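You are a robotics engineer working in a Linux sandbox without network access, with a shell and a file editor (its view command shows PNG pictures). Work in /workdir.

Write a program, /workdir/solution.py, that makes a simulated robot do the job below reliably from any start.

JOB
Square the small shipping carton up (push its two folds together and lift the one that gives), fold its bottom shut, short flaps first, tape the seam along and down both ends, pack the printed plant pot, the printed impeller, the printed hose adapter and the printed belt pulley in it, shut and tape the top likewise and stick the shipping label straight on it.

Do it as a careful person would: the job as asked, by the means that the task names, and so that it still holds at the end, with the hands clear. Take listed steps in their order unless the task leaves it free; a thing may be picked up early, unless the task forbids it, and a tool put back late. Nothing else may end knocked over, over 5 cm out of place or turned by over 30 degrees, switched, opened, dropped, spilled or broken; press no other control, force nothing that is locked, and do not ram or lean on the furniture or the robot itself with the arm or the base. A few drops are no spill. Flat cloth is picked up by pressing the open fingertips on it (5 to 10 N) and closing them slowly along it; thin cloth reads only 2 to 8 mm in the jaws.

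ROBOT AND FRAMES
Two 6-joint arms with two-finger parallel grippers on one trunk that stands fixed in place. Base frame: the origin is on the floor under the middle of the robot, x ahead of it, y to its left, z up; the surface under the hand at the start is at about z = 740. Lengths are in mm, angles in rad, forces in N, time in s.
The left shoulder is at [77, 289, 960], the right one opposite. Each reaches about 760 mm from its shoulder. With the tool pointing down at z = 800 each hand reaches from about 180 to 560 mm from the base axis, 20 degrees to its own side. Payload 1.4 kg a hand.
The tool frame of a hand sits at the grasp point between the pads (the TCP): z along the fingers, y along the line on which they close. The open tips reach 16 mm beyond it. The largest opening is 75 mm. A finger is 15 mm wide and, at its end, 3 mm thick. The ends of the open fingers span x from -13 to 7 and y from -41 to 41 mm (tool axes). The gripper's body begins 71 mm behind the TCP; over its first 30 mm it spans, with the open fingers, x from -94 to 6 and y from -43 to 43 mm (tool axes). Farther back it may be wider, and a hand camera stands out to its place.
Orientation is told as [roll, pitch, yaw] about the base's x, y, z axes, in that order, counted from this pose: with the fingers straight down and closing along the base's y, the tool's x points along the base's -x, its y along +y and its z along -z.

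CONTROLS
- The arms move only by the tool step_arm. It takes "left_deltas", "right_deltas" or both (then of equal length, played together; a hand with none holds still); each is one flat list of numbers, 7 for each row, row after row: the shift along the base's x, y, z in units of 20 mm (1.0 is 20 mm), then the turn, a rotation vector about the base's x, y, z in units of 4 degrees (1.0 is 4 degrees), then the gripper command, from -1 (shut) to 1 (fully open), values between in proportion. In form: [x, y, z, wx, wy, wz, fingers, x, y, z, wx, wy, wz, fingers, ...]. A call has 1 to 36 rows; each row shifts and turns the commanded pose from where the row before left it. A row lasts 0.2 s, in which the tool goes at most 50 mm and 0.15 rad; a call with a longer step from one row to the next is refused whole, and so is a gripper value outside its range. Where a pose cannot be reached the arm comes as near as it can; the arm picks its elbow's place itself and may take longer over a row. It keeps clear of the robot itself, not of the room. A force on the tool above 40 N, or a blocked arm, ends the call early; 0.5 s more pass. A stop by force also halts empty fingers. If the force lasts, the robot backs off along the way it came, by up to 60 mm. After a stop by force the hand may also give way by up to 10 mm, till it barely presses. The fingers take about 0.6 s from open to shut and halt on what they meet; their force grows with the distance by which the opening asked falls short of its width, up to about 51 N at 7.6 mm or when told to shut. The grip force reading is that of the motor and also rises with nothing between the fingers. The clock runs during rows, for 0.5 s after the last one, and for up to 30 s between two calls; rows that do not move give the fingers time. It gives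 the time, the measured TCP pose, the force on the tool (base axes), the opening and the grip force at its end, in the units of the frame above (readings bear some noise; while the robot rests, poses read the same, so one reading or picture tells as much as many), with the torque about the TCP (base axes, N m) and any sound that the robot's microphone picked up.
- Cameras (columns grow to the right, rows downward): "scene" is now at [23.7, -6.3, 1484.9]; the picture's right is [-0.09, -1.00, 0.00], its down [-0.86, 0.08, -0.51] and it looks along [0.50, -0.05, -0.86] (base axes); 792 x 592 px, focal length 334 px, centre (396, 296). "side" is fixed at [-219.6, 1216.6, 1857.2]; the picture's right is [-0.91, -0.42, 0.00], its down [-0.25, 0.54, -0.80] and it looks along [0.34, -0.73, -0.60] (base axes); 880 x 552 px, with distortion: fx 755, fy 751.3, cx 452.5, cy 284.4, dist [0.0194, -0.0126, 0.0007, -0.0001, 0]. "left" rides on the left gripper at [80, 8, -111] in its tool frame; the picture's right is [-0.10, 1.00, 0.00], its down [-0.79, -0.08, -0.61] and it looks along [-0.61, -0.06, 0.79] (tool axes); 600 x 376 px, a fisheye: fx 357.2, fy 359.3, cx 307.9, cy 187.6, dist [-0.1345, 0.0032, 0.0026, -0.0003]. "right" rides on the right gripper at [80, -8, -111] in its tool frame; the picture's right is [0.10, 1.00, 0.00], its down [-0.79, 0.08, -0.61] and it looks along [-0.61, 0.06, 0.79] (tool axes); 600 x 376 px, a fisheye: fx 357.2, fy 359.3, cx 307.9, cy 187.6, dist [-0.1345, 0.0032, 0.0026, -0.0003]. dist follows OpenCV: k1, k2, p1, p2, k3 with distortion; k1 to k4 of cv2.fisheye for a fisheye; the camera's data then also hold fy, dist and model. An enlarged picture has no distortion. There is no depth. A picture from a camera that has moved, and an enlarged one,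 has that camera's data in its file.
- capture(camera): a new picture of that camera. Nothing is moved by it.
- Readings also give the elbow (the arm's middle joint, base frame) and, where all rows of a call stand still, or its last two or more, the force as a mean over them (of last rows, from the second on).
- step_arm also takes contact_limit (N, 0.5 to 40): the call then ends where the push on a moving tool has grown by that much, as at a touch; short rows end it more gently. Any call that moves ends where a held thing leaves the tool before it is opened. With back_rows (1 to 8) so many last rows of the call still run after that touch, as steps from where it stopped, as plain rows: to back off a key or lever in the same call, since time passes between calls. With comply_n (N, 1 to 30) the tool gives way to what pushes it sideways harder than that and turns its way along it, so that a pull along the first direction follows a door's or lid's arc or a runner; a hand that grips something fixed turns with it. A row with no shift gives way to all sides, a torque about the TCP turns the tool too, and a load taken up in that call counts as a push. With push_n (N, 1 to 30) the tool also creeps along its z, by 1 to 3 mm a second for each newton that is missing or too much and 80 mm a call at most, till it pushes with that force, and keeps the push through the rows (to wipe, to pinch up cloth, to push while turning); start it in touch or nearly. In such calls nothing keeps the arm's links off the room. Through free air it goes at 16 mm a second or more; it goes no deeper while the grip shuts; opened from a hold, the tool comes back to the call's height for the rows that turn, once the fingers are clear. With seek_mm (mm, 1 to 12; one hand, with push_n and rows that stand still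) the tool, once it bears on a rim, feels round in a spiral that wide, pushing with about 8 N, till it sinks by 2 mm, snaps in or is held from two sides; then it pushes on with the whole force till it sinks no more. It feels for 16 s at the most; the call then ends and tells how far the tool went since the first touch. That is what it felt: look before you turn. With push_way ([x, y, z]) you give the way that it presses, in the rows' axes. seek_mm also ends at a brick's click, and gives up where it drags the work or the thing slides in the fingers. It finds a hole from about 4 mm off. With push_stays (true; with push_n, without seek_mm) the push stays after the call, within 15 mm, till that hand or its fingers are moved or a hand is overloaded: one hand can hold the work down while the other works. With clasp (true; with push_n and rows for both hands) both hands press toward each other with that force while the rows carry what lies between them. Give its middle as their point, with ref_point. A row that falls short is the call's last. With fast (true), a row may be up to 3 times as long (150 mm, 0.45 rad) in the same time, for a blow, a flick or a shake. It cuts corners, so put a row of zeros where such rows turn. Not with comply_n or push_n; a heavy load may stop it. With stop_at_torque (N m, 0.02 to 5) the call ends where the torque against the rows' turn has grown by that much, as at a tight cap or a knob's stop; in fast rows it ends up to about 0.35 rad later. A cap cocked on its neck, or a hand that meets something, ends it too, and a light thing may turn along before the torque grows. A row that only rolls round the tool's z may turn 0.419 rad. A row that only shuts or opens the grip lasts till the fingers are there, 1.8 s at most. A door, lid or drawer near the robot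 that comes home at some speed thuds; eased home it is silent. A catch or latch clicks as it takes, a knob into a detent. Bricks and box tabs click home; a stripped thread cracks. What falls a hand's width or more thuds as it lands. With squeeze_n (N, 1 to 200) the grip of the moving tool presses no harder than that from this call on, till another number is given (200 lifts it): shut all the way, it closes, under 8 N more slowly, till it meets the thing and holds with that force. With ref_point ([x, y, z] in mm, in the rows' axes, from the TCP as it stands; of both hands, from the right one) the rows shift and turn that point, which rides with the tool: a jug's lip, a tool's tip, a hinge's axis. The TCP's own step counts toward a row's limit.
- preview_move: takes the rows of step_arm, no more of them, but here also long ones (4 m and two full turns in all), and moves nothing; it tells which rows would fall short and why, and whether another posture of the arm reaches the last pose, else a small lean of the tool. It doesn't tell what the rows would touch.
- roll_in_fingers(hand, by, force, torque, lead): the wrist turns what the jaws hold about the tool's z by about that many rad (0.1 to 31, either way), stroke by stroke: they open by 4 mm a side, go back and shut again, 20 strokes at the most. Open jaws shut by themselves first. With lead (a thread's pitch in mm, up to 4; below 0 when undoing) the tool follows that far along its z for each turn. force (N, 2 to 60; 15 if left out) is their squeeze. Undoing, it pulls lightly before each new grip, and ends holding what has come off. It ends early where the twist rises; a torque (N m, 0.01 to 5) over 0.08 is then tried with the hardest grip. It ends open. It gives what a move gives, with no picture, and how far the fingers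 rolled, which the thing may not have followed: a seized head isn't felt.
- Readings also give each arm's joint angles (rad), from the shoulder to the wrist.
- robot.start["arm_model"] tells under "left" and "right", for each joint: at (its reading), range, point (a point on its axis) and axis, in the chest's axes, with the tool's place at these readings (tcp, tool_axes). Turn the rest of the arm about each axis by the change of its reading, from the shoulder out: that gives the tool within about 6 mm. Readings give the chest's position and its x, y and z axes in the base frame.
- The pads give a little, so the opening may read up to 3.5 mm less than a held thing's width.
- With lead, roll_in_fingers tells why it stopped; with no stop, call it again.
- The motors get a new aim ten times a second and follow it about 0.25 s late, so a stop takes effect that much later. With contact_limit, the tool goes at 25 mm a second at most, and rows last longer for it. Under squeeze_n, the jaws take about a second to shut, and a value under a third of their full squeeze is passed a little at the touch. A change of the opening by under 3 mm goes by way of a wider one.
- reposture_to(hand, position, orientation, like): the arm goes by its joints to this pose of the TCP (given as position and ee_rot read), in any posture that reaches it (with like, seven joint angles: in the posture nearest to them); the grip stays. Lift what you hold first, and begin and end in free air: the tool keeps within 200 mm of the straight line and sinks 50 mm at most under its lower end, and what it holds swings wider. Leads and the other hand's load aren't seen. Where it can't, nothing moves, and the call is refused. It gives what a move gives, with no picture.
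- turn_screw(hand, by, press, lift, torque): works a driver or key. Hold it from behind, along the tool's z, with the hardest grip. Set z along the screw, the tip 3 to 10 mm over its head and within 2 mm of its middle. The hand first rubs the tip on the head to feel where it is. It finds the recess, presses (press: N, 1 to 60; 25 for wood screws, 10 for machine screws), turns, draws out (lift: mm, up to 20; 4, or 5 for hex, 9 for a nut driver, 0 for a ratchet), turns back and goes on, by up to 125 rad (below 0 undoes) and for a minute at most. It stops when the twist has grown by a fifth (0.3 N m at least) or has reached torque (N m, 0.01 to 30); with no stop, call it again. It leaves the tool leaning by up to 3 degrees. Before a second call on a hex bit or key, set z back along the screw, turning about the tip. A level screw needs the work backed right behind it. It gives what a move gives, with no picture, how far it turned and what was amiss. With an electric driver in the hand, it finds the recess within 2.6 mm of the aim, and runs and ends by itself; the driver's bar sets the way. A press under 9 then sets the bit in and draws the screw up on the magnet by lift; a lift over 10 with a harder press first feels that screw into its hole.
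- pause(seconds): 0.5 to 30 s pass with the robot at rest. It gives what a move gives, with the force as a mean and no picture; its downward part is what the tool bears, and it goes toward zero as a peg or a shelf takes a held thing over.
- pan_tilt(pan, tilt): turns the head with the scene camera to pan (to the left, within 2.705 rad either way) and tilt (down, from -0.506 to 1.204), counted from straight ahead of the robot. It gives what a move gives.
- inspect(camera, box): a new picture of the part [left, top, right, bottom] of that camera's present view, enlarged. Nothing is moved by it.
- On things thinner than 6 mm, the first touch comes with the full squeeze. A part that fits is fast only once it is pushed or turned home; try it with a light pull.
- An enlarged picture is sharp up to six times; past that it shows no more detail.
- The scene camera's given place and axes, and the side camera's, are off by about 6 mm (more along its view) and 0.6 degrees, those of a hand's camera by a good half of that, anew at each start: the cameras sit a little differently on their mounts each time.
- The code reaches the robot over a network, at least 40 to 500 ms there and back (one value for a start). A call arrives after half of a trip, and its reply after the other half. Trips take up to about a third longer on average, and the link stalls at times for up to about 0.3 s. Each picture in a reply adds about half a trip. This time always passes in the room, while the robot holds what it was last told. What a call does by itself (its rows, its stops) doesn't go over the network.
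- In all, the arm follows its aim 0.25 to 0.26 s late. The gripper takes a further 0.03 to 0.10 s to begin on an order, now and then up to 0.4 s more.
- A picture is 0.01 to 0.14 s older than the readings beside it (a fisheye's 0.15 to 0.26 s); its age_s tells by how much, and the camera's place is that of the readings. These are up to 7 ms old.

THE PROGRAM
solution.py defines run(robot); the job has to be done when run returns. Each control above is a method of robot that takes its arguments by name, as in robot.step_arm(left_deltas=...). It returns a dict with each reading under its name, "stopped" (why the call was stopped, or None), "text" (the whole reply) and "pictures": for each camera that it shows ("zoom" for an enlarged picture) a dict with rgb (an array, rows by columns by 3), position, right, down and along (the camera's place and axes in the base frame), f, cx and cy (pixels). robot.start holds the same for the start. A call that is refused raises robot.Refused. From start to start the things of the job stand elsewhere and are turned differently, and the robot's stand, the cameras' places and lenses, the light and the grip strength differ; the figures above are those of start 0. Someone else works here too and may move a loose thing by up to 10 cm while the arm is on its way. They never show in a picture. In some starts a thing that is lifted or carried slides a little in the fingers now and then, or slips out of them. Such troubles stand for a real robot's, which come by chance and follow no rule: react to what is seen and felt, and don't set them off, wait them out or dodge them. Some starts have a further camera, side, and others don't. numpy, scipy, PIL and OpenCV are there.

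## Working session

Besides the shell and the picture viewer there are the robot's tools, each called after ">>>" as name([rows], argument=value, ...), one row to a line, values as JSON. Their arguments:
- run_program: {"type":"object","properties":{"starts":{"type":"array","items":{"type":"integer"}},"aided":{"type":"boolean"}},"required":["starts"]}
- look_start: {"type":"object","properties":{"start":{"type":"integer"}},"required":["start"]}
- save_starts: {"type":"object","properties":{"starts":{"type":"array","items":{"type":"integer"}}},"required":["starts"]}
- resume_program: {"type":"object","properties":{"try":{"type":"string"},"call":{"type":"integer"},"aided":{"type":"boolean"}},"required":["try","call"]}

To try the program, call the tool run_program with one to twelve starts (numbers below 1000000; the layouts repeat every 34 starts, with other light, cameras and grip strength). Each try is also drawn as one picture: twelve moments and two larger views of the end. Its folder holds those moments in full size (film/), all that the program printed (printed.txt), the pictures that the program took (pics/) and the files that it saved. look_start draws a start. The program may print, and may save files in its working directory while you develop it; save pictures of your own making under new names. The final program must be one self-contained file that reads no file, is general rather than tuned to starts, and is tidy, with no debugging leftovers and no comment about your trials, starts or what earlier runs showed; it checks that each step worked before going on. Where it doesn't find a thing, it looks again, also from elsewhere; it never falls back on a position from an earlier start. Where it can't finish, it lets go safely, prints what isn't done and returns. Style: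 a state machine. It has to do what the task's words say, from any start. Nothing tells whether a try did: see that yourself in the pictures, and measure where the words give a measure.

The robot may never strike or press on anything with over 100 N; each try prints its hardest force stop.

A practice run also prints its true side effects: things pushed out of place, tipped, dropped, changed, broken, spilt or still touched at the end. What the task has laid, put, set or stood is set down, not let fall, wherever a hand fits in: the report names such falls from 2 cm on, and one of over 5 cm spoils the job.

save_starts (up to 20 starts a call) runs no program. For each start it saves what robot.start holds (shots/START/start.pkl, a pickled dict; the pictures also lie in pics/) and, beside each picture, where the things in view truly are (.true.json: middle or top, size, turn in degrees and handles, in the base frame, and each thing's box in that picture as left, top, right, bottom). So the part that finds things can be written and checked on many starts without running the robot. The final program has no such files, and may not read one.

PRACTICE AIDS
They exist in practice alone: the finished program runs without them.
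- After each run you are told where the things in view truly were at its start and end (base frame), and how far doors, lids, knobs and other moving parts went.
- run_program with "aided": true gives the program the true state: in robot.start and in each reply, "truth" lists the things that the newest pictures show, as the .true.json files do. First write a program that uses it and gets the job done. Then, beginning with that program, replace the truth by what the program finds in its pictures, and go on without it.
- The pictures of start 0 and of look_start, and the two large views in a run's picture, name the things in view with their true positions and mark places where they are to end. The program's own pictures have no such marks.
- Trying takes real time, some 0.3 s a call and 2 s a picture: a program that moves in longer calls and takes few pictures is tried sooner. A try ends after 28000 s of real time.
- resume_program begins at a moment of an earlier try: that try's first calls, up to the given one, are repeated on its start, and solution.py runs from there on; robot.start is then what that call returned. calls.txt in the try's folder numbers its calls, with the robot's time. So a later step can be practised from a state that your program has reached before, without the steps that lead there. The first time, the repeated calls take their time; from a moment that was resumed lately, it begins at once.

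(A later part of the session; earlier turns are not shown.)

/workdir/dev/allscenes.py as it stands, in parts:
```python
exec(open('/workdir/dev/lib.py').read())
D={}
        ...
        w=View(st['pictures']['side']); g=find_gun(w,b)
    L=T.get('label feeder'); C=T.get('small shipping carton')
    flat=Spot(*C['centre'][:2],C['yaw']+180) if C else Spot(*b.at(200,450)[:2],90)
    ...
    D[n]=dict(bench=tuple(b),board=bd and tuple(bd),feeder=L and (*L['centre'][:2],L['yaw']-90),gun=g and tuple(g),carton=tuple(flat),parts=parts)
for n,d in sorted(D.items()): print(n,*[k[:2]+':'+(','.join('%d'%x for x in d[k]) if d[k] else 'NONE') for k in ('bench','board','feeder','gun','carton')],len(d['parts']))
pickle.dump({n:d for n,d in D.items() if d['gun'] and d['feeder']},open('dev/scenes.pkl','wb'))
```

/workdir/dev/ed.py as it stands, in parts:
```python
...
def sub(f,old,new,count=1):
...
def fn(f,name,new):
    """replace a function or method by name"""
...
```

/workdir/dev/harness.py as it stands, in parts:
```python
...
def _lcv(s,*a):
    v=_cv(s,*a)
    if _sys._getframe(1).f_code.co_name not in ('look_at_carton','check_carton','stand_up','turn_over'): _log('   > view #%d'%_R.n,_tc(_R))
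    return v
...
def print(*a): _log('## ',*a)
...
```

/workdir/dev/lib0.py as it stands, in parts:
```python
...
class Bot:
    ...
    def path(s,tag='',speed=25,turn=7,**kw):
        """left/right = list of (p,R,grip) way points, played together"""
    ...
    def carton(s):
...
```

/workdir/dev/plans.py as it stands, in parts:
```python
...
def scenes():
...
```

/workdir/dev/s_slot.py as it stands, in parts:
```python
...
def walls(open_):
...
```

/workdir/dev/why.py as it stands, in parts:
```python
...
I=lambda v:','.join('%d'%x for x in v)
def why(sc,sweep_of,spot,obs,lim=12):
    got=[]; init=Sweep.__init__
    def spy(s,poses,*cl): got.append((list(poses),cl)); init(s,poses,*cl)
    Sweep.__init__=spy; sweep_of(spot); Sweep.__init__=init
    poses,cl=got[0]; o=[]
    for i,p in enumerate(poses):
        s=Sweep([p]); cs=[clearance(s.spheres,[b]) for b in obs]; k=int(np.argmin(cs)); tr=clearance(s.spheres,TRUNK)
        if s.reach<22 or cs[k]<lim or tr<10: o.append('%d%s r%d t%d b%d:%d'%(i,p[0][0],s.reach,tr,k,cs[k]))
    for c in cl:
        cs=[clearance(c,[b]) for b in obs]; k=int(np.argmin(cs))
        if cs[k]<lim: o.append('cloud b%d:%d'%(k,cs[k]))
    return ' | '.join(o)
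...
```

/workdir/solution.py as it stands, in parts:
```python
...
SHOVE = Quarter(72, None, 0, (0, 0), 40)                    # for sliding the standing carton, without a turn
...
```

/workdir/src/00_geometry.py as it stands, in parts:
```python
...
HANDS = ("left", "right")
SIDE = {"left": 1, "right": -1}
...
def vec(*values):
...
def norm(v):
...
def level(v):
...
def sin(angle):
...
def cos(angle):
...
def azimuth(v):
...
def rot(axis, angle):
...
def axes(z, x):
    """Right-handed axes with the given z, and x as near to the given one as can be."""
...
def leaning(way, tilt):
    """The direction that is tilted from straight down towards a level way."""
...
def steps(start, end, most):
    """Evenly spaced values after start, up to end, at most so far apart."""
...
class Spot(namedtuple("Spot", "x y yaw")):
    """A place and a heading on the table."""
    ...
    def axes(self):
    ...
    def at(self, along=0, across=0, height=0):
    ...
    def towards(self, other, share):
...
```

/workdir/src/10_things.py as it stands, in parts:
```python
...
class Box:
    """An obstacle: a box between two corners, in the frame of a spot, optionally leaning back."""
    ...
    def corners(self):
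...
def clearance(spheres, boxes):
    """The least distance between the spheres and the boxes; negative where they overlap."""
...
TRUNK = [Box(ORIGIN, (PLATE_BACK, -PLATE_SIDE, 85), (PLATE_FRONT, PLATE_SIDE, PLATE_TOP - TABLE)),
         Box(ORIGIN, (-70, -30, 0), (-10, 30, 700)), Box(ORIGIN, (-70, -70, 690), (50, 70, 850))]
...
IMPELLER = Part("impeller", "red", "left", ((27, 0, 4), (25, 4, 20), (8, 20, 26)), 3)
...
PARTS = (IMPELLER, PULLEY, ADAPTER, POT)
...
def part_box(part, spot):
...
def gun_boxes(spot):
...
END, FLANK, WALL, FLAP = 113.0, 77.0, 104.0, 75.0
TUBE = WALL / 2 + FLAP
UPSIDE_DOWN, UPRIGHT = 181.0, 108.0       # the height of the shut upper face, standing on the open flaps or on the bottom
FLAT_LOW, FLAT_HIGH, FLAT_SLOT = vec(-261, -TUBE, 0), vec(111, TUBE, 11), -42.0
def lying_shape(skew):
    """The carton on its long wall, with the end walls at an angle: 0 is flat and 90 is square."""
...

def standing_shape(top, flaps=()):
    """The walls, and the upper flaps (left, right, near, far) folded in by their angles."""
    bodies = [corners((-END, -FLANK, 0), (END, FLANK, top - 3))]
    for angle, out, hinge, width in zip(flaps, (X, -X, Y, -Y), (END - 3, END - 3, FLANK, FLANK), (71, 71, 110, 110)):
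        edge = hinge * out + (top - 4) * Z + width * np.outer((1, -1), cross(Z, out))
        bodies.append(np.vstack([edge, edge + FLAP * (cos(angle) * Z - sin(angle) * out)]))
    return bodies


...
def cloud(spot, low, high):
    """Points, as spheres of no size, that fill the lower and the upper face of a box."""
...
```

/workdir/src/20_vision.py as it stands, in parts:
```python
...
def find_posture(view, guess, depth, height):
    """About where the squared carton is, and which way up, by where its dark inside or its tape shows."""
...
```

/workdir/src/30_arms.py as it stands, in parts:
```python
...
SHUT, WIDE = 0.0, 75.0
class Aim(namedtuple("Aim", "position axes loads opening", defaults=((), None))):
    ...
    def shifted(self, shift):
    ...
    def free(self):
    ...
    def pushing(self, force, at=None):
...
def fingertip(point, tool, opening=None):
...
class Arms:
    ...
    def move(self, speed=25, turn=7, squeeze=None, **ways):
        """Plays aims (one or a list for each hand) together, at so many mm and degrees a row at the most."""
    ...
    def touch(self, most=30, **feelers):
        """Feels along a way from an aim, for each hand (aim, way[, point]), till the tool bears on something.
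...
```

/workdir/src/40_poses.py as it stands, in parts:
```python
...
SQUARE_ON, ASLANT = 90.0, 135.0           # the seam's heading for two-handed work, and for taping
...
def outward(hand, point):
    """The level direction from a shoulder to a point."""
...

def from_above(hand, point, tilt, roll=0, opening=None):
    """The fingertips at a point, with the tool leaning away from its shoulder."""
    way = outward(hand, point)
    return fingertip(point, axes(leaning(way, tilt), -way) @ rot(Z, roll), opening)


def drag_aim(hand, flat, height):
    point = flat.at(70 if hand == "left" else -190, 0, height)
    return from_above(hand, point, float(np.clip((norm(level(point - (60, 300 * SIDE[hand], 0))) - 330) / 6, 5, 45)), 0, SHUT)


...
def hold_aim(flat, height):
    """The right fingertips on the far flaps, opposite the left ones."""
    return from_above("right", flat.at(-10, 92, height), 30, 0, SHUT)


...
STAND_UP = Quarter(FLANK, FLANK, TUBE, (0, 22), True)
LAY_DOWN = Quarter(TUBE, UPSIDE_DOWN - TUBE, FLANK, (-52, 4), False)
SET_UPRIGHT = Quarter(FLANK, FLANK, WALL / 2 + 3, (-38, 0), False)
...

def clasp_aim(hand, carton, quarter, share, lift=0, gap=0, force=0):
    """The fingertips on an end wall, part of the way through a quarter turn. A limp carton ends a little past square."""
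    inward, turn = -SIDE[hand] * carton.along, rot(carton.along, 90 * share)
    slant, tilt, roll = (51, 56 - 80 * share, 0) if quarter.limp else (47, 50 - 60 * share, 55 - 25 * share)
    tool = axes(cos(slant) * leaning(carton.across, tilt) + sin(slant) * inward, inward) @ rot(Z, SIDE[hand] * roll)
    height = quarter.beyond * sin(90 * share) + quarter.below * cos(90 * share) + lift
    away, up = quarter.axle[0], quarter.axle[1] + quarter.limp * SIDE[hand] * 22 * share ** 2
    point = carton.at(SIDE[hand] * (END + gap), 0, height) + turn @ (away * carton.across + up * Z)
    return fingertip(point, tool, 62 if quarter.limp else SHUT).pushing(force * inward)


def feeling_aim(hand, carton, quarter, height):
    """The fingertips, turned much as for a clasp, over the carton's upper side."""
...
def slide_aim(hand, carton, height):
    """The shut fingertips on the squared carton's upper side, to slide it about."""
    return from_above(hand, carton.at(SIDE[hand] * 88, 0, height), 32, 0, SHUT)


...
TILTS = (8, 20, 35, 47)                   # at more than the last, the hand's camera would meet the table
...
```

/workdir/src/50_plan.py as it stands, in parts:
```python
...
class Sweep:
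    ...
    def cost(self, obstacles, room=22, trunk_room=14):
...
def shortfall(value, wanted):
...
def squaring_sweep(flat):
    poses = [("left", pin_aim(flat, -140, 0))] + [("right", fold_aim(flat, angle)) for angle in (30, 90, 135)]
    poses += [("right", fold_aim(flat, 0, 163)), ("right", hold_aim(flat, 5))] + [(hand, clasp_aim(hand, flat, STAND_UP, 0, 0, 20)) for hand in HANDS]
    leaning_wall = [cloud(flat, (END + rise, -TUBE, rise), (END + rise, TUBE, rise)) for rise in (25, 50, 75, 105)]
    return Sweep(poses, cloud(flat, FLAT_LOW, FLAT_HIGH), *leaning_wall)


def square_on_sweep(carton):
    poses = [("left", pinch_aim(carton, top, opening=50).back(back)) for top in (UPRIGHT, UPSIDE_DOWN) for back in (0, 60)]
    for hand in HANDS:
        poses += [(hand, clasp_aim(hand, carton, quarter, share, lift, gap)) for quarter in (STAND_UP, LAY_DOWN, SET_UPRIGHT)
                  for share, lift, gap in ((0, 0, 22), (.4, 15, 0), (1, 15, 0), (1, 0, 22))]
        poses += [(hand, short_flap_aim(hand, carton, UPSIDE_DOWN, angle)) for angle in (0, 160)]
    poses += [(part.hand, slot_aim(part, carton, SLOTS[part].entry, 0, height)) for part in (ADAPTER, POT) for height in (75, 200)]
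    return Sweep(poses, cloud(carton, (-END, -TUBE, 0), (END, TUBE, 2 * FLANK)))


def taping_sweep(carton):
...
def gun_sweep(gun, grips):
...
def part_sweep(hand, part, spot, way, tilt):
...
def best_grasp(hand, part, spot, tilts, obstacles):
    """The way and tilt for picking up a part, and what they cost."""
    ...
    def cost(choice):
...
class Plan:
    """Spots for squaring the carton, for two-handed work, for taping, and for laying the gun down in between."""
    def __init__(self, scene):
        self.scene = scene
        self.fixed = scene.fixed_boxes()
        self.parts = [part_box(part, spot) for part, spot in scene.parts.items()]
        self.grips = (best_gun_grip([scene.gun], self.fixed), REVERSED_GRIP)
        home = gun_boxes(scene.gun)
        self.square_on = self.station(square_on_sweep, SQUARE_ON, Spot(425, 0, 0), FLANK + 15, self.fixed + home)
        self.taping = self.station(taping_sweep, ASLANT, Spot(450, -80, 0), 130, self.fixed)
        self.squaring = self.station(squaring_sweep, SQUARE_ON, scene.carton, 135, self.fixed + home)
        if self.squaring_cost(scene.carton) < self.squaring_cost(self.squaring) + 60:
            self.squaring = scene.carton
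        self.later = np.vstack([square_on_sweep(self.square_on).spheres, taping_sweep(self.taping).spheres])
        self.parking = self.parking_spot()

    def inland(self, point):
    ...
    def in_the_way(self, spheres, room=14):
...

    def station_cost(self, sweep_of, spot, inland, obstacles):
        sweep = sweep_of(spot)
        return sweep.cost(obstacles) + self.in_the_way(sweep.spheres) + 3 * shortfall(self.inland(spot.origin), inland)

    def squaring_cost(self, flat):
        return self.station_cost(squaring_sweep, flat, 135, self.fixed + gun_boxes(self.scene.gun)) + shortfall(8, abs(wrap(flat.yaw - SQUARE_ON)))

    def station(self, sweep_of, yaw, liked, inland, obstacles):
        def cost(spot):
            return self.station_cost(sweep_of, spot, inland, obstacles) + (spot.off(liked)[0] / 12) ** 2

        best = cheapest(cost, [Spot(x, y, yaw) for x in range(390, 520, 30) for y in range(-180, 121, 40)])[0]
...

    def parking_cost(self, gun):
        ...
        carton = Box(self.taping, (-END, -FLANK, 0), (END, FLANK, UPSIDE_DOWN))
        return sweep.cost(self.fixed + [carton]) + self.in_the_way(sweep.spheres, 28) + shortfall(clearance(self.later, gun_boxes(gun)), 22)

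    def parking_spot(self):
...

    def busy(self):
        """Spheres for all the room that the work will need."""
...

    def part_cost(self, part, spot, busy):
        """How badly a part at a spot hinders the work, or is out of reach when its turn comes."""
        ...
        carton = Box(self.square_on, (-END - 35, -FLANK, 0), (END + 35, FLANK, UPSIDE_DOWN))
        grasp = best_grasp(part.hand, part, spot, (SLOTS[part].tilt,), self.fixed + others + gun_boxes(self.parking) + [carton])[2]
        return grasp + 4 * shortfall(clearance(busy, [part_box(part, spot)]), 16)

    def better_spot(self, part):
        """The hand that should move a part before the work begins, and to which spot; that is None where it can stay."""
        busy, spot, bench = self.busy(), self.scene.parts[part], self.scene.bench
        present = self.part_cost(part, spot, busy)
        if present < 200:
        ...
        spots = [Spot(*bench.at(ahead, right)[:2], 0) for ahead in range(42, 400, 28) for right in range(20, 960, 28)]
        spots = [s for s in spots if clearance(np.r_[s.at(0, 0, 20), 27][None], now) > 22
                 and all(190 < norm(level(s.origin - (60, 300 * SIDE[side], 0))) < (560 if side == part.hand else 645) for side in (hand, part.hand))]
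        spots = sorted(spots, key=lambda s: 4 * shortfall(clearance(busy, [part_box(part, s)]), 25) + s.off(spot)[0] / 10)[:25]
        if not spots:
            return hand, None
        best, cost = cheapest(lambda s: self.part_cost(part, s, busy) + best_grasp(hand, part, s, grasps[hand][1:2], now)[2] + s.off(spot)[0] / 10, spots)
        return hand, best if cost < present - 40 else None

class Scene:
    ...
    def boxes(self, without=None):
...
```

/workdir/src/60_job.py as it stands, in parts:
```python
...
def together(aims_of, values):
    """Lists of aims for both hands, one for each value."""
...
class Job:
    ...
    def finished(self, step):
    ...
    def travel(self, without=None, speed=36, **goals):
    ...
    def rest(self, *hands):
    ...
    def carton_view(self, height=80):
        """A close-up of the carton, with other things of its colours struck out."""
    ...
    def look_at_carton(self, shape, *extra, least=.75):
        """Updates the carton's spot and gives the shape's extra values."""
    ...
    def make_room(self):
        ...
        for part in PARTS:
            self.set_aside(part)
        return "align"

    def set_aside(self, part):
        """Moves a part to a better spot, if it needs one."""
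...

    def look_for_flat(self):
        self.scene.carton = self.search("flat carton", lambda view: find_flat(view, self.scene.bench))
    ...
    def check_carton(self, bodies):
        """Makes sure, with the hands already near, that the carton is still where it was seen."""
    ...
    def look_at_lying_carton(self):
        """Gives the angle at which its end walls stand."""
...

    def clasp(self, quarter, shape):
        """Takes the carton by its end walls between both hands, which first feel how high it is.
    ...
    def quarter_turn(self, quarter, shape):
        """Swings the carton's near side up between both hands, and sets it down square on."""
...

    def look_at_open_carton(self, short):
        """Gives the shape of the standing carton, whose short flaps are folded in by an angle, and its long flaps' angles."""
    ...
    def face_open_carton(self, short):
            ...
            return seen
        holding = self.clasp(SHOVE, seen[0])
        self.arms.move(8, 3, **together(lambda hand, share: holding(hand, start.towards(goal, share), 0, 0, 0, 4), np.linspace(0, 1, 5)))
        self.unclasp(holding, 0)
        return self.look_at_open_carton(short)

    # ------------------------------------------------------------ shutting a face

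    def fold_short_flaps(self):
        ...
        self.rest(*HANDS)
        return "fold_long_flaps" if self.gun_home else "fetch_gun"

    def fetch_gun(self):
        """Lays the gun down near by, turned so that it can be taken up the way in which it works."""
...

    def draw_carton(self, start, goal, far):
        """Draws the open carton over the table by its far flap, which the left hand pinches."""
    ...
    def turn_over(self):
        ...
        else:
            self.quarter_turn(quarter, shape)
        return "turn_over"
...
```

```bash
cd /workdir && python3 - <<'E'
s=open('dev/allscenes.py').read()
s=s.replace("    L=T.get('label feeder');","""    if b.x<150: b=Spot(g.x-320 if g else 300,b.y,0)
    g=g or Spot(*b.at(315,755)[:2],b.yaw+5)
    L=T.get('label feeder'); S=T.get('shipping label')
    if not L and S: L=dict(centre=Spot(*S['centre'][:2],S['yaw']-90).at(-26),yaw=S['yaw'])
    if not L: print(n,'nominal feeder'); L=dict(centre=b.at(315,116),yaw=b.yaw-45)
   """)
s=s.replace("for n,d in sorted(D.items()): print","for n,d in []: print")
open('dev/allscenes.py','w').write(s)
E
python3 dev/allscenes.py | tr '\n' ';'; cat > /tmp/e.py <<'E'
import sys; sys.path.insert(0,'/workdir/dev')
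from ed import *
sub('50_plan',"[(hand, clasp_aim(hand, flat, STAND_UP, 0, 0, 20)) for hand in HANDS]","[(hand, clasp_aim(hand, flat, STAND_UP, 0, 0, 20)) for hand in HANDS]")
sub('50_plan',"""for quarter in (STAND_UP, LAY_DOWN, SET_UPRIGHT)
                  for share, lift, gap in ((0, 0, 22), (.4, 15, 0), (1, 15, 0), (1, 0, 22))]""","""for quarter in (STAND_UP, LAY_DOWN, SET_UPRIGHT)
                  for share, lift, gap in ((0, 0, 22), (.4, 15, 0), (1, 15, 0), (1, 0, 22)) if share > .5 or not quarter.limp]""")
E
python3 /tmp/e.py; cat > dev/why2.py <<'E'
exec(open('/workdir/dev/why.py').read().split("if __name__=='__main__':\n  for n,sc in scenes():\n    if len")[0])
from multiprocessing import Pool
def one(a):
    n,sc=a; pl=Plan(sc); obs=pl.fixed+gun_boxes(sc.gun); o=''
    for nm,f,s in (('sq',squaring_sweep,pl.squaring),('on',square_on_sweep,pl.square_on),('tp',taping_sweep,pl.taping)):
        w=why(sc,f,s,obs if nm!='tp' else pl.fixed,4)
        if w and nm in sys.argv[1]: o+=' %s %s: %s;'%(nm,I(s),w)
    return '%d%s'%(n,o)
S=list(scenes())
def go(i): return one(S[i])
with Pool(8) as p: print('\n'.join(p.map(go,range(len(S)))))
E
sed -i 's/s.reach<22 or cs\[k\]<lim or tr<10/s.reach<lim+8 or cs[k]<lim or tr<lim/' dev/why.py; nproc; time python3 dev/why2.py sq,on
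```

```text
4 no bench;2
0 sq 438,0,90: 0l r191 t3 b8:256;
1 sq 446,-20,90: 6l r88 t72 b7:-9 | cloud b10:-11;
2 sq 438,20,90: 0l r173 t3 b8:244;
3
5
6 sq 424,100,90: 0l r101 t-10 b8:246 | cloud b6:-4 | cloud b7:-5 | cloud b8:-3;
7 sq 492,-180,90: cloud b6:-5; on 476,-100,90: 3l r10 t62 b3:235 | 15l r-12 t47 b8:244 | 16r r-26 t55 b6:112 | 17r r-32 t52 b6:92 | 30l r-70 t44 b8:249 | 31l r-33 t54 b8:275;
8
9 sq 446,-40,90: 4r r150 t70 b10:0 | 6l r78 t71 b8:-8 | cloud b10:-11;
10
11
12
13
14
15
16
17
18 sq 438,40,90: 0l r155 t3 b8:302;
19
20
21
22
23 sq 476,40,90: 4r r132 t68 b9:3;
24
25 sq 447,-76,96: cloud b6:3;
26
27
28
29
30
31 sq 484,0,90: 4r r121 t67 b9:1;
32
33
real	0m23.840s
user	0m45.454s
sys	0m0.745s
```

```bash
cd /workdir && cat > /tmp/e.py <<'E'
import sys; sys.path.insert(0,'/workdir/dev')
from ed import *
sub('50_plan','''        home = gun_boxes(scene.gun)
        self.square_on = self.station(square_on_sweep, SQUARE_ON, Spot(425, 0, 0), FLANK + 15, self.fixed + home)
        self.taping = self.station(taping_sweep, ASLANT, Spot(450, -80, 0), 130, self.fixed)
        self.squaring = self.station(squaring_sweep, SQUARE_ON, scene.carton, 135, self.fixed + home)
        if self.squaring_cost(scene.carton) < self.squaring_cost(self.squaring) + 60:
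            self.squaring = scene.carton
        self.later = np.vstack([square_on_sweep(self.square_on).spheres, taping_sweep(self.taping).spheres])
        self.parking = self.parking_spot()
''','''        self.square_on = self.station(square_on_sweep, SQUARE_ON, Spot(425, 0, 0), FLANK + 15)
        self.taping = self.station(taping_sweep, ASLANT, Spot(450, -80, 0), 130)
        self.squaring = self.station(squaring_sweep, SQUARE_ON, scene.carton, 135)
        if self.squaring_cost(scene.carton) < self.squaring_cost(self.squaring) + 60:
            self.squaring = scene.carton
        dragged = [cloud(scene.carton.towards(self.squaring, share), FLAT_LOW, FLAT_HIGH) for share in np.linspace(0, 1, 6)]
        turned = [cloud(self.square_on.towards(self.taping, share), (-END, -FLANK, 0), (END, FLANK, 10)) for share in (.3, .6)]
        self.work = np.vstack([squaring_sweep(self.squaring).spheres, square_on_sweep(self.square_on).spheres,
                               taping_sweep(self.taping).spheres, *dragged, *turned])
        self.parking = self.parking_spot()
        self.busy = np.vstack([self.work, gun_sweep(self.parking, self.grips).spheres, gun_sweep(scene.gun, self.grips[:1]).spheres])
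''')
sub('50_plan','''    def station_cost(self, sweep_of, spot, inland, obstacles):
        sweep = sweep_of(spot)
        return sweep.cost(obstacles) +''','''    def station_cost(self, sweep_of, spot, inland):
        sweep = sweep_of(spot)
        return sweep.cost(self.fixed) +''')
sub('50_plan',"self.station_cost(squaring_sweep, flat, 135, self.fixed + gun_boxes(self.scene.gun))","self.station_cost(squaring_sweep, flat, 135)")
sub('50_plan',"def station(self, sweep_of, yaw, liked, inland, obstacles):","def station(self, sweep_of, yaw, liked, inland):")
sub('50_plan',"self.station_cost(sweep_of, spot, inland, obstacles) + (spot","self.station_cost(sweep_of, spot, inland) + (spot")
sub('50_plan',"clearance(self.later, gun_boxes(gun))","clearance(self.work, gun_boxes(gun))")
s=open('/workdir/src/50_plan.py').read()
a=s.index('    def busy(self):'); b=s.index('    def part_cost')
s=s[:a]+s[b:]
s=s.replace("def part_cost(self, part, spot, busy):","def part_cost(self, part, spot):").replace("clearance(busy,","clearance(self.busy,")
s=s.replace("busy, spot, bench = self.busy(), self.scene.parts[part], self.scene.bench","spot, bench = self.scene.parts[part], self.scene.bench").replace("self.part_cost(part, spot, busy)","self.part_cost(part, spot)").replace("self.part_cost(part, s, busy)","self.part_cost(part, s)")
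open('/workdir/src/50_plan.py','w').write(s)
E
python3 /tmp/e.py; cat > dev/why2.py <<'E'
exec(open('/workdir/dev/why.py').read().split("if __name__=='__main__':\n  for n,sc in scenes():\n    if len")[0])
from multiprocessing import Pool
def one(a):
    n,sc=a; pl=Plan(sc); o=''
    for nm,f,s in (('sq',squaring_sweep,pl.squaring),('on',square_on_sweep,pl.square_on),('tp',taping_sweep,pl.taping)):
        w=why(sc,f,s,pl.fixed,4)
        if w and nm in sys.argv[1]: o+=' %s %s: %s;'%(nm,I(s),w)
    g=pl.parking; sw=gun_sweep(g,pl.grips)
    if 'pk' in sys.argv[1]:
        o+=' pk %s r%d t%d f%d w%d home%d'%(I(g),sw.reach,clearance(sw.spheres,TRUNK),clearance(sw.spheres,pl.fixed),clearance(pl.work,gun_boxes(g)),clearance(gun_sweep(sc.gun,pl.grips[:1]).spheres,[Box(pl.taping,(-END,-FLANK,0),(END,FLANK,UPRIGHT))]))
    if 'pa' in sys.argv[1]:
        for p in PARTS:
            if p not in sc.parts: continue
            h,s=pl.better_spot(p)
            if s:
                gc=best_grasp(h,p,sc.parts[p],TILTS,sc.boxes(p))[2]; sc.parts[p]=s
                o+=' %s>%s'%(p.name[:3],h[0])+('(g%d)'%gc if gc>150 else '')
        for p in sc.parts:
            c=pl.part_cost(p,sc.parts[p])
            if c>220: o+=' !%s%d@%s'%(p.name[:3],c,I(sc.parts[p][:2]))
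    return '%d%s'%(n,o)
S=[s for s in scenes() if len(sys.argv)<3 or str(s[0]) in sys.argv[2:]]
def go(i): return one(S[i])
with Pool(2) as p: print('\n'.join(p.map(go,range(len(S)))))
E
time python3 dev/why2.py sq,on,tp,pk,pa
```

```text
0 pk 473,-507,-130 r33 t55 f17 w18 home108
1 pk 248,-384,-100 r67 t23 f38 w35 home88 imp>l(g536) bel>r hos>r
2 pk 542,-405,45 r28 t56 f12 w19 home80 hos>r
3 pk 554,-450,-93 r37 t56 f13 w11 home157 hos>r
5 pk 563,-495,-85 r44 t57 f13 w-1 home215 imp>l bel>r hos>r pla>l
6 sq 424,100,90: 0l r101 t-10 b8:246 | cloud b6:-4 | cloud b7:-5 | cloud b8:-3; tp 402,-120,135: 8r r80 t0 b1:161; pk 326,-438,-123 r52 t76 f22 w46 home63 hos>r
7 sq 492,-180,90: cloud b6:-5; on 476,-100,90: 3l r10 t62 b3:235 | 15l r-12 t47 b8:244 | 16r r-26 t55 b6:112 | 17r r-32 t52 b6:92 | 30l r-70 t44 b8:249 | 31l r-33 t54 b8:275; tp 514,-140,135: 3l r2 t58 b8:243 | 11l r-32 t58 b8:293; pk 272,-564,-137 r90 t75 f95 w-7 home336 bel>r hos>r(g896) !imp8135@581,-79 !pla39988@695,33
8 pk 473,-507,-130 r33 t55 f15 w18 home120 hos>r
9 pk 464,-507,-130 r35 t57 f17 w25 home80 hos>r(g220)
10 pk 620,-405,-70 r24 t53 f7 w8 home133 hos>r
11 pk 473,-462,-122 r42 t59 f29 w26 home106 hos>r
12 pk 395,-348,-85 r76 t76 f22 w-2 home83 bel>r hos>r
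13 pk 497,-519,-115 r34 t56 f26 w25 home178 hos>r !imp3041@641,-31
14 pk 518,-450,-107 r39 t57 f26 w29 home156 hos>r
15 pk 509,-417,-115 r28 t56 f21 w22 home83 hos>r pla>l
16 pk 518,-405,-107 r45 t57 f26 w30 home100 hos>r
17 pk 338,-384,-92 r99 t79 f28 w26 home88 imp>l(g258) bel>r hos>r
18 pk 281,-372,-85 r79 t43 f20 w24 home75 bel>r hos>r(g422)
19 pk 326,-372,-77 r83 t72 f24 w31 home108 bel>r hos>r
20 pk 473,-507,-130 r33 t55 f19 w18 home129 imp>l
21 pk 461,-507,-130 r35 t57 f19 w12 home98 imp>l hos>r
22 pk 407,-417,-100 r37 t72 f5 w3 home134 hos>r pla>l
23 pk 428,-360,-92 r60 t73 f17 w0 home64 bel>r hos>r
24 pk 338,-372,-77 r81 t80 f31 w42 home150 bel>r hos>r
25 pk 440,-564,-137 r34 t55 f11 w12 home149 imp>l hos>r
26 pk 563,-450,-92 r31 t55 f24 w17 home148 hos>r
27 pk 518,-405,-107 r45 t57 f23 w30 home88 hos>r pla>l
28 pk 383,-495,-130 r45 t69 f29 w32 home115 hos>r
29 pk 485,-450,-115 r44 t60 f28 w26 home137
30 pk 338,-384,-92 r99 t79 f32 w26 home94 bel>r hos>r pla>l
31 pk 563,-294,60 r35 t59 f24 w-11 home72 bel>r hos>r
32 pk 530,-405,-100 r43 t58 f21 w-1 home122 hos>r
33 pk 326,-393,-70 r34 t60 f17 w11 home121 imp>l bel>r hos>r
real	0m34.559s
user	1m3.111s
sys	0m0.065s
```

```bash
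cd /workdir && cat > /tmp/t.py <<'E'
exec(open('/workdir/dev/why.py').read().split("if __name__=='__main__':\n  for n,sc in scenes():\n    if len")[0])
for n,sc in scenes():
    if n not in (3,5,10,12,22,23,31,32): continue
    pl=Plan(sc); g=gun_boxes(pl.parking)
    print(n,'e',I(sc.bench),'c',I(sc.carton),'pk',I(pl.parking),'flat',int(clearance(cloud(sc.carton,FLAT_LOW,FLAT_HIGH),g)),*['%s %s[%s]'%(nm,I(s),why(sc,f,s,g,14)) for nm,f,s in (('sq',squaring_sweep,pl.squaring),('on',square_on_sweep,pl.square_on),('tp',taping_sweep,pl.taping))])
E
python3 /tmp/t.py | sed 's/ r[0-9]* t[0-9]*//g'
```

```text
3 e 345,392,0 c 520,13,77 pk 554,-450,-93 flat 36 sq 492,-20,90[4r b0:11] on 440,0,90[30l b0:254] tp 476,-60,135[]
5 e 346,342,0 c 504,-26,83 pk 563,-495,-85 flat 50 sq 506,-120,90[4r b0:4 | cloud b0:-1] on 438,0,90[30l b0:293] tp 476,-60,135[]
10 e 305,434,0 c 450,-9,122 pk 620,-405,-70 flat 10 sq 454,0,90[cloud b0:8] on 416,0,90[] tp 446,-80,135[]
12 e 349,480,0 c 447,88,92 pk 395,-348,-85 flat 20 sq 484,0,90[4r b1:3 | cloud b0:-2] on 438,0,90[30l b0:173] tp 484,-40,135[]
22 e 346,441,0 c 462,41,114 pk 407,-417,-100 flat 29 sq 484,0,90[cloud b0:4] on 432,0,90[] tp 476,-60,135[]
23 e 350,478,0 c 530,135,90 pk 428,-360,-92 flat 80 sq 484,0,90[4r b1:10 | cloud b0:0] on 438,0,90[30l b0:174] tp 484,-40,135[]
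31 e 354,488,0 c 483,105,100 pk 563,-294,60 flat 34 sq 498,-40,90[4r b0:11 | 7r b1:0 | cloud b1:-11] on 446,0,90[4l b1:308 | 5l b1:326 | 30l b1:176] tp 492,-40,135[5r b2:8]
32 e 352,437,0 c 530,85,90 pk 530,-405,-100 flat 74 sq 498,-40,90[4r b0:-1 | cloud b0:1] on 446,0,90[4l b0:371 | 5l b0:390 | 30l b0:215] tp 492,-40,135[]
```

```bash
cd /workdir && cat > /tmp/e.py <<'E'
import sys; sys.path.insert(0,'/workdir/dev')
from ed import *
s=open('/workdir/src/50_plan.py').read()
a=s.index('        self.squaring = self.station(squaring_sweep'); b=s.index('        self.busy =')
s=s[:a]+'''        turned = [cloud(self.square_on.towards(self.taping, share), (-END, -FLANK, 0), (END, FLANK, 10)) for share in (.3, .6)]
        later = [square_on_sweep(self.square_on).spheres, taping_sweep(self.taping).spheres, *turned]
        for _ in range(2):              # these two spots vie for the room on the right
            self.squaring = self.station(squaring_sweep, SQUARE_ON, scene.carton, 135)
            if self.squaring_cost(scene.carton) < self.squaring_cost(self.squaring) + 60:
                self.squaring = scene.carton
            dragged = [cloud(scene.carton.towards(self.squaring, share), FLAT_LOW, FLAT_HIGH) for share in np.linspace(0, 1, 6)]
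            self.work = np.vstack([squaring_sweep(self.squaring).spheres, *dragged, *later])
            self.parking = self.parking_spot()
            self.parked = gun_boxes(self.parking)
'''+s[b:]
s=s.replace("        self.grips = (best_gun","        self.parked = []\n        self.grips = (best_gun")
s=s.replace("return sweep.cost(self.fixed) + self.in_the_way(sweep.spheres) + 3 *","return sweep.cost(self.fixed) + shortfall(clearance(sweep.spheres, self.parked), 22) + self.in_the_way(sweep.spheres) \\\n            + 3 *")
s=s.replace("self.fixed + others + gun_boxes(self.parking) + [carton]","self.fixed + others + self.parked + [carton]")
open('/workdir/src/50_plan.py','w').write(s)
E
python3 /tmp/e.py; python3 dev/why2.py sq,pk,pa 1 3 5 9 10 12 22 23 31 32 21 25;  python3 /tmp/t.py | sed 's/ r[0-9]* t[0-9]*//g; s/ on .*//'
```

```text
1 pk 248,-384,-100 r67 t23 f38 w35 home88 imp>l(g536) bel>r hos>r
3 pk 575,-417,45 r27 t55 f16 w22 home157 hos>r
5 pk 575,-474,38 r21 t52 f28 w18 home215 imp>l hos>r pla>l
9 pk 464,-507,-130 r35 t57 f17 w25 home80 hos>r(g220)
10 pk 575,-372,53 r36 t56 f12 w23 home133 hos>r
12 pk 407,-348,-78 r94 t76 f18 w0 home83 bel>r hos>r
21 pk 506,-450,-107 r56 t60 f33 w22 home98 imp>l
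22 pk 530,-405,-100 r31 t55 f17 w9 home134 bel>r hos>r pla>l
23 pk 428,-360,-92 r60 t73 f17 w0 home64 bel>r hos>r
25 sq 438,-120,90: 0l r89 t3 b8:279; pk 428,-552,-137 r35 t58 f23 w22 home149 imp>l hos>r !hos277@278,-373
31 pk 563,-294,60 r35 t59 f24 w-11 home72 bel>r hos>r
32 pk 530,-417,-107 r27 t55 f18 w16 home122 hos>r
3 e 345,392,0 c 520,13,77 pk 575,-417,45 flat 40 sq 484,-20,90[]
5 e 346,342,0 c 504,-26,83 pk 575,-474,38 flat 68 sq 492,-80,90[]
10 e 305,434,0 c 450,-9,122 pk 575,-372,53 flat 23 sq 468,20,90[]
12 e 349,480,0 c 447,88,92 pk 407,-348,-78 flat 23 sq 476,20,90[4r b1:10 | cloud b0:0]
22 e 346,441,0 c 462,41,114 pk 530,-405,-100 flat 31 sq 484,20,90[4r b0:11 | cloud b0:9]
23 e 350,478,0 c 530,135,90 pk 428,-360,-92 flat 80 sq 484,0,90[4r b1:10 | cloud b0:0]
31 e 354,488,0 c 483,105,100 pk 563,-294,60 flat 34 sq 498,-40,90[4r b0:11 | 7r b1:0 | cloud b1:-11]
32 e 352,437,0 c 530,85,90 pk 530,-417,-107 flat 85 sq 484,20,90[]
```

```bash
cd /workdir && cat > /tmp/t.py <<'E'
exec(open('/workdir/dev/why.py').read().split("if __name__=='__main__':\n  for n,sc in scenes():\n    if len")[0])
for n,sc in scenes():
    if n not in (12,23,31): continue
    pl=Plan(sc); print(n,'feeder',I(sc.feeder),'board',I(sc.board),[I(s[:2]) for s in sc.parts.values()])
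    for y in (20,60,100):
        s=Spot(484,y,90); print('  ',y,int(pl.squaring_cost(s)),pl.in_the_way(squaring_sweep(s).spheres),why(sc,squaring_sweep,s,pl.fixed,20))
E
python3 /tmp/t.py
```

```text
12 feeder 618,349,-136 board 721,3,2 ['414,333', '403,-368', '433,-208', '481,465']
   20 895 120 5r r23 t49 b1:124
   60 1659 120 5r r1 t38 b1:128 | cloud b8:18
   100 3914 120 5r r-21 t33 b1:132 | cloud b7:6 | cloud b8:-3
23 feeder 660,375,-135 board 781,29,2 ['428,348', '398,-336', '440,-166', '489,470']
   20 676 120 5r r23 t49 b1:125
   60 1468 120 5r r1 t38 b1:130
   100 3443 120 5r r-21 t33 b1:133 | cloud b8:12
31 feeder 739,375,-173 board 725,30,8 ['597,308', '439,-329', '422,-204', '435,426']
   20 1469 120 5r r23 t49 b1:117
   60 1989 120 5r r1 t38 b1:122
   100 3647 120 5r r-21 t33 b1:125
```

```bash
cd /workdir && cat > /tmp/e.py <<'E'
import sys; sys.path.insert(0,'/workdir/dev')
from ed import *
fn('40_poses','from_above','''def from_above(hand, point, least_tilt):
    """The shut fingertips at a point, with the tool leaning away from its shoulder, the more the farther off that is."""
    way, tilt = outward(hand, point), (norm(level(point - (60, 300 * SIDE[hand], 0))) - 330) / 6
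    return fingertip(point, axes(leaning(way, float(np.clip(tilt, least_tilt, 46))), -way), SHUT)
''')
fn('40_poses','drag_aim','''def drag_aim(hand, flat, height):
    return from_above(hand, flat.at(70 if hand == "left" else -190, 0, height), 5)
''')
sub('40_poses','flat.at(-10, 92, height), 30, 0, SHUT)','flat.at(-15, 88, height), 30)')
sub('40_poses','carton.at(SIDE[hand] * 88, 0, height), 32, 0, SHUT)','carton.at(SIDE[hand] * 88, 0, height), 32)')
sub('50_plan',"""        return sweep.cost(self.fixed + [carton]) + self.in_the_way(sweep.spheres, 28) + shortfall(clearance(self.work, gun_boxes(gun)), 22)""",
"""        room = clearance(self.work, gun_boxes(gun))
        return sweep.cost(self.fixed + [carton]) + self.in_the_way(sweep.spheres, 28) + shortfall(room, 22) + 2000 * (room < 3)""")
E
python3 /tmp/e.py; grep -n "from_above" src/*.py | cut -c1-140; python3 dev/why2.py sq,pk,pa 3 5 10 12 22 23 31 32
```

```text
src/40_poses.py:12:def from_above(hand, point, least_tilt):
src/40_poses.py:19:    return from_above(hand, flat.at(70 if hand == "left" else -190, 0, height), 5)
src/40_poses.py:30:    return from_above("right", flat.at(-15, 88, height), 30)
src/40_poses.py:76:    return from_above(hand, carton.at(SIDE[hand] * 88, 0, height), 32)
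3 pk 563,-417,45 r29 t58 f16 w18 home157 hos>r
5 pk 575,-474,38 r21 t52 f28 w18 home215 imp>l hos>r pla>l
10 pk 575,-372,53 r36 t56 f12 w23 home133 hos>r
12 pk 473,-348,-63 r28 t74 f19 w18 home83 bel>r hos>r !hos618@418,-463
22 pk 383,-405,-93 r55 t76 f9 w15 home134 hos>r pla>l
23 pk 587,-315,60 r28 t54 f14 w24 home64 hos>r
31 pk 587,-303,60 r31 t54 f15 w17 home72 hos>r
32 pk 395,-339,-85 r70 t76 f63 w20 home123 bel>r hos>r
```

```bash
cd /workdir && cat > /tmp/e.py <<'E'
import sys; sys.path.insert(0,'/workdir/dev')
from ed import *
fn('40_poses','clasp_aim','''def clasp_aim(hand, carton, quarter, share, lift=0, gap=0, force=0):
    """The fingertips on an end wall, part of the way through a quarter turn."""
    inward, turn = -SIDE[hand] * carton.along, rot(carton.along, 90 * share)
    slant, tilt, roll = (51, 56 - 80 * share, 0) if quarter.limp else (47, 50 - 60 * share, 55 - 25 * share)
    tool = axes(cos(slant) * leaning(carton.across, tilt) + sin(slant) * inward, inward) @ rot(Z, SIDE[hand] * roll)
    height = quarter.beyond * sin(90 * share) + quarter.below * cos(90 * share) + lift
    point = carton.at(SIDE[hand] * (END + gap), 0, height) + turn @ (quarter.axle[0] * carton.across + quarter.axle[1] * Z)
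    return fingertip(point, tool, 62 if quarter.limp else SHUT).pushing(force * inward)
''')
sub('10_things','''def standing_shape(top''','''def tube_shape(skew):
    """The carton on an open end, with the end walls at an angle to the long ones."""
    return corners((-END, -FLANK, 0), (END, FLANK, 2 * TUBE)) @ vec(X, (cos(skew), sin(skew), 0), Z)


def standing_shape(top''')
s=open('/workdir/src/60_job.py').read()
a=s.index('    def clasp(self'); b=s.index('    def look_at_open_carton')
s=s[:a]+'''    def clasp(self, quarter, share, shape):
        """Brings both hands up against the end walls. Gives how high each finds the carton, and the gap to the walls."""
        arms, carton, rise = self.arms, self.scene.carton, dict.fromkeys(HANDS, -20 * share)

        def beside(hand, lift, gap):
            return clasp_aim(hand, carton, quarter, share, lift + rise[hand], gap)

        if quarter.limp or share:
            self.travel(**{hand: beside(hand, 25, 24) for hand in HANDS})
            self.check_carton(shape)
        else:
            self.travel(**{hand: feeling_aim(hand, carton, quarter, 40) for hand in HANDS})
            self.check_carton(shape)
            rise = {hand: -depth for hand, depth in arms.touch(**{hand: (feeling_aim(hand, carton, quarter, 4), -Z) for hand in HANDS}).items()}
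            arms.move(15, **{hand: [feeling_aim(hand, carton, quarter, 18 + rise[hand]), beside(hand, quarter.above + 20, 24)] for hand in HANDS})
        arms.move(15, **{hand: beside(hand, 0, 18) for hand in HANDS})
        return rise, 2 - sum(arms.touch(**{hand: (beside(hand, 0, 2), -SIDE[hand] * carton.along) for hand in HANDS}).values()) / 2

    def carry_carton(self, quarter, shape, turned=0):
        """Takes the carton between both hands, swings its near side up unless it is turned already, and leaves it square on.

        A limp carton is brought a little past square at the end.
        """
        arms, start, goal = self.arms, self.scene.carton, self.plan.square_on
        rise, gap = self.clasp(quarter, turned, shape)

        def carrying(hand, stage):
            share, lift = stage
            aim = clasp_aim(hand, start.towards(goal, min(1, 1.6 * share)), quarter, max(turned, share), rise[hand] + lift * (1 - turned), gap, 5)
            return aim.shifted(quarter.limp * SIDE[hand] * 22 * share ** 4 * goal.across)

        self.scene.carton_size = (vec(-END, -TUBE, 0), vec(END, TUBE, 2 * TUBE))
        arms.move(9, 4, **together(carrying, [(0, 0), (0, 17)] + [(share, 20) for share in steps(0, 1, .17)]))
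        arms.move(5, **together(carrying, [(1, -4)]))
        self.scene.carton = goal
        arms.move(10, **together(lambda hand, away: arms.aim[hand].free().shifted(SIDE[hand] * away * goal.along + away / 2 * Z), (0, 28)))
        self.rest(*HANDS)

    def stand_up(self):
        """Stands the squared carton on one of its open ends."""
        self.scene.carton, posture = find_posture(self.carton_view(), self.scene.carton, 204, 204)
        if posture == "open":
            self.scene.carton_size = (vec(-END, -FLANK, 0), vec(END, FLANK, 2 * TUBE))
            skew, = self.look_at_carton(lambda angle: [tube_shape(angle)], 90)
            if abs(skew - 90) < 7:
                self.finished("square the carton up")
                return "fold_short_flaps"
            self.carry_carton(STAND_UP, [tube_shape(skew)], 1)
            return "stand_up"
        skew = self.look_at_lying_carton()
        if skew < 72:
            return "align" if skew < 15 else "square_again"
        self.carry_carton(STAND_UP, [lying_shape(skew)])
        return "stand_up"

'''+s[b:]
a=s.index("        holding = self.clasp(SHOVE"); b=s.index("        return self.look_at_open_carton(short)\n\n    # ---")
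s=s[:a]+'''        self.carry_carton(STAND_UP if self.top == UPSIDE_DOWN else SET_UPRIGHT, seen[0], 1)
'''+s[b:]
s=s.replace("self.quarter_turn(quarter, shape)","self.carry_carton(quarter, shape)")
s=s.replace('''        return "fold_long_flaps" if self.gun_home else "fetch_gun"
''','''        return "fold_long_flaps"
''')
a=s.index("    def fetch_gun(self)"); b=s.index("    def draw_carton")
gun=s[a:b].replace('return "fold_long_flaps"','return "align"'); s=s[:a]+s[b:]
s=s.replace("    def look_for_flat(self):",gun+"    def look_for_flat(self):")
s=s.replace('''            self.set_aside(part)
        return "align"''','''            self.set_aside(part)
        return "fetch_gun"''')
open('/workdir/src/60_job.py','w').write(s)
E
python3 /tmp/e.py; sed -i "s/'stand_up','turn_over'/'stand_up','turn_over','look_at_lying_carton'/" dev/harness.py; ./mk turn_over; cat sm
```

```text
04:33:04
#!/bin/bash
# sm run...   one-line-per-state summary
for r in "$@"; do for d in /workdir/runs/${r}_*; do echo "=== $(basename $d): $(grep -o '^== [a-zA-Z_]*' $d/log.txt | cut -c4- | sed 's/fold_short_flaps/S/;s/fold_long_flaps/L/;s/make_room/mr/;s/survey/sv/;s/turn_over/to/;s/stand_up/su/;s/fetch_gun/fg/;s/check_tape/ct/;s/spread_flaps/sp/;s/return_gun/rg/;s/fetch_label/fl/;s/stick_label/sl/;s/smooth_label/sm/;s/recover/!/' | tr '\n' ' ')"
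awk '/^#[0-9]/{n=$1} /^## |Error|stopped in/{print "    " n, substr($0,1,150)}' $d/log.txt | head -${N:-7}; done; done
```

```bash
cd /workdir && sed -i 's/beside(hand, 0, 18) for/beside(hand, 0, 22) for/; s/if skew < 72:/if skew < 80:/' src/60_job.py && cat > /tmp/t.py <<'E'
exec(open('/workdir/dev/why.py').read().split("if __name__=='__main__':\n  for n,sc in scenes():\n    if len")[0])
for n,sc in scenes():
    for p,s in sc.parts.items():
        r=[]
        for h in HANDS:
            w,t,c=best_grasp(h,p,s,TILTS,sc.boxes(p)); sw=part_sweep(h,p,s,w,t)
            r.append((c,'%s w%d t%d c%d r%d o%d'%(h[0],azimuth(w),t,c,sw.reach,clearance(sw.spheres,sc.boxes(p)))))
        if min(r)[0]>150: print(n,p.name,I(s[:2]),[x[1] for x in r])
    if n==13:
        pl=Plan(sc); print(pl.better_spot(IMPELLER), I(sc.bench),I(sc.feeder),{p.name:I(s) for p,s in sc.parts.items()},I(sc.carton))
E
python3 /tmp/t.py
```

```text
1 impeller 260,304 ['l w-58 t47 c536 r52 o-1', 'r w56 t47 c922 r36 o-6']
7 hose adapter 204,-374 ['l w-77 t47 c4355 r-11 o17', 'r w47 t8 c896 r53 o4']
7 plant pot 695,33 ['l w-22 t47 c2294 r-12 o32', 'r w27 t47 c5836 r-40 o5']
9 hose adapter 226,-284 ['l w-74 t47 c558 r69 o31', 'r w-69 t8 c220 r57 o41']
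13 impeller 641,-31 ['l w-29 t47 c951 r9 o0', 'r w24 t47 c282 r37 o0']
('right', None) 296,341,0 590,238,-112 {'impeller': '641,-31,0', 'belt pulley': '385,-448,0', 'hose adapter': '408,-298,0', 'plant pot': '400,218,0'} 439,18,101
17 impeller 660,44 ['l w-38 t47 c258 r21 o8', 'r w29 t47 c2585 r-13 o0']
18 hose adapter 352,-212 ['l w-60 t35 c436 r39 o-4', 'r w16 t20 c422 r134 o-4']
```

```bash
cd /workdir && cat > /tmp/t.py <<'E'
exec(open('/workdir/dev/why.py').read().split("if __name__=='__main__':\n  for n,sc in scenes():\n    if len")[0])
for n,sc in scenes():
    if n!=13: continue
    pl=Plan(sc); p=IMPELLER; now=sc.boxes(p); R=[]
    print(I(pl.squaring),I(pl.square_on),I(pl.taping))
    for ahead in range(42,400,28):
        for right in range(20,960,28):
            s=Spot(*sc.bench.at(ahead,right)[:2],0)
            d=[norm(level(s.origin-(60,300*SIDE[h],0))) for h in HANDS]
            if d[0]>600 or d[1]>720 or clearance(np.r_[s.at(0,0,20),27][None],now)<12: continue
            R.append((int(pl.part_cost(p,s)),int(best_grasp('right',p,s,(47,),now)[2]),I(s[:2]),I(d),int(clearance(pl.busy,[part_box(p,s)]))))
    for r in sorted(R,key=lambda r:r[0]+r[1])[:8]: print(r)
E
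python3 /tmp/t.py
```

```text
470,-60,90 410,0,90 446,-80,135
(8, 308, '338,265', '280,630', 57)
(8, 462, '338,293', '278,655', 66)
(846, 34, '338,153', '314,532', 9)
(852, 283, '478,181', '435,638', 9)
(10, 1199, '366,293', '306,668', 61)
(8, 1444, '338,321', '279,681', 81)
(17, 2168, '394,293', '334,681', 54)
(49, 2287, '478,237', '423,681', 31)
```

```bash
cd /workdir && sed -i 's/27\]\[None\], now) > 22/27][None], now) > 14/; s/s.off(spot)\[0\] \/ 10)\[:25\]/s.off(spot)[0] \/ 10)[:36]/' src/50_plan.py && python3 dev/why2.py pa | tr '\n' ';' && ./mk none
```

```text
0;1 imp>l(g536) bel>r hos>r;2 hos>r;3 hos>r;5 imp>l hos>r pla>l;6 hos>r;7 bel>r hos>r(g896) !imp8135@581,-79 !pla39988@695,33;8 hos>r;9 hos>r(g220);10 hos>r;11 hos>r;12 bel>r hos>r !hos618@418,-463;13 imp>r(g282) hos>r;14 hos>r;15 hos>r pla>l;16 hos>r;17 imp>l(g258) bel>r hos>r;18 bel>r hos>r(g422);19 bel>r hos>r;20 imp>l;21 imp>l;22 hos>r pla>l;23 hos>r;24 bel>r hos>r;25 imp>l bel>r hos>r;26 hos>r;27 bel>r hos>r;28 hos>r;29;30 bel>r hos>r pla>l;31 hos>r;32 bel>r hos>r;33 imp>l;04:35:18
```

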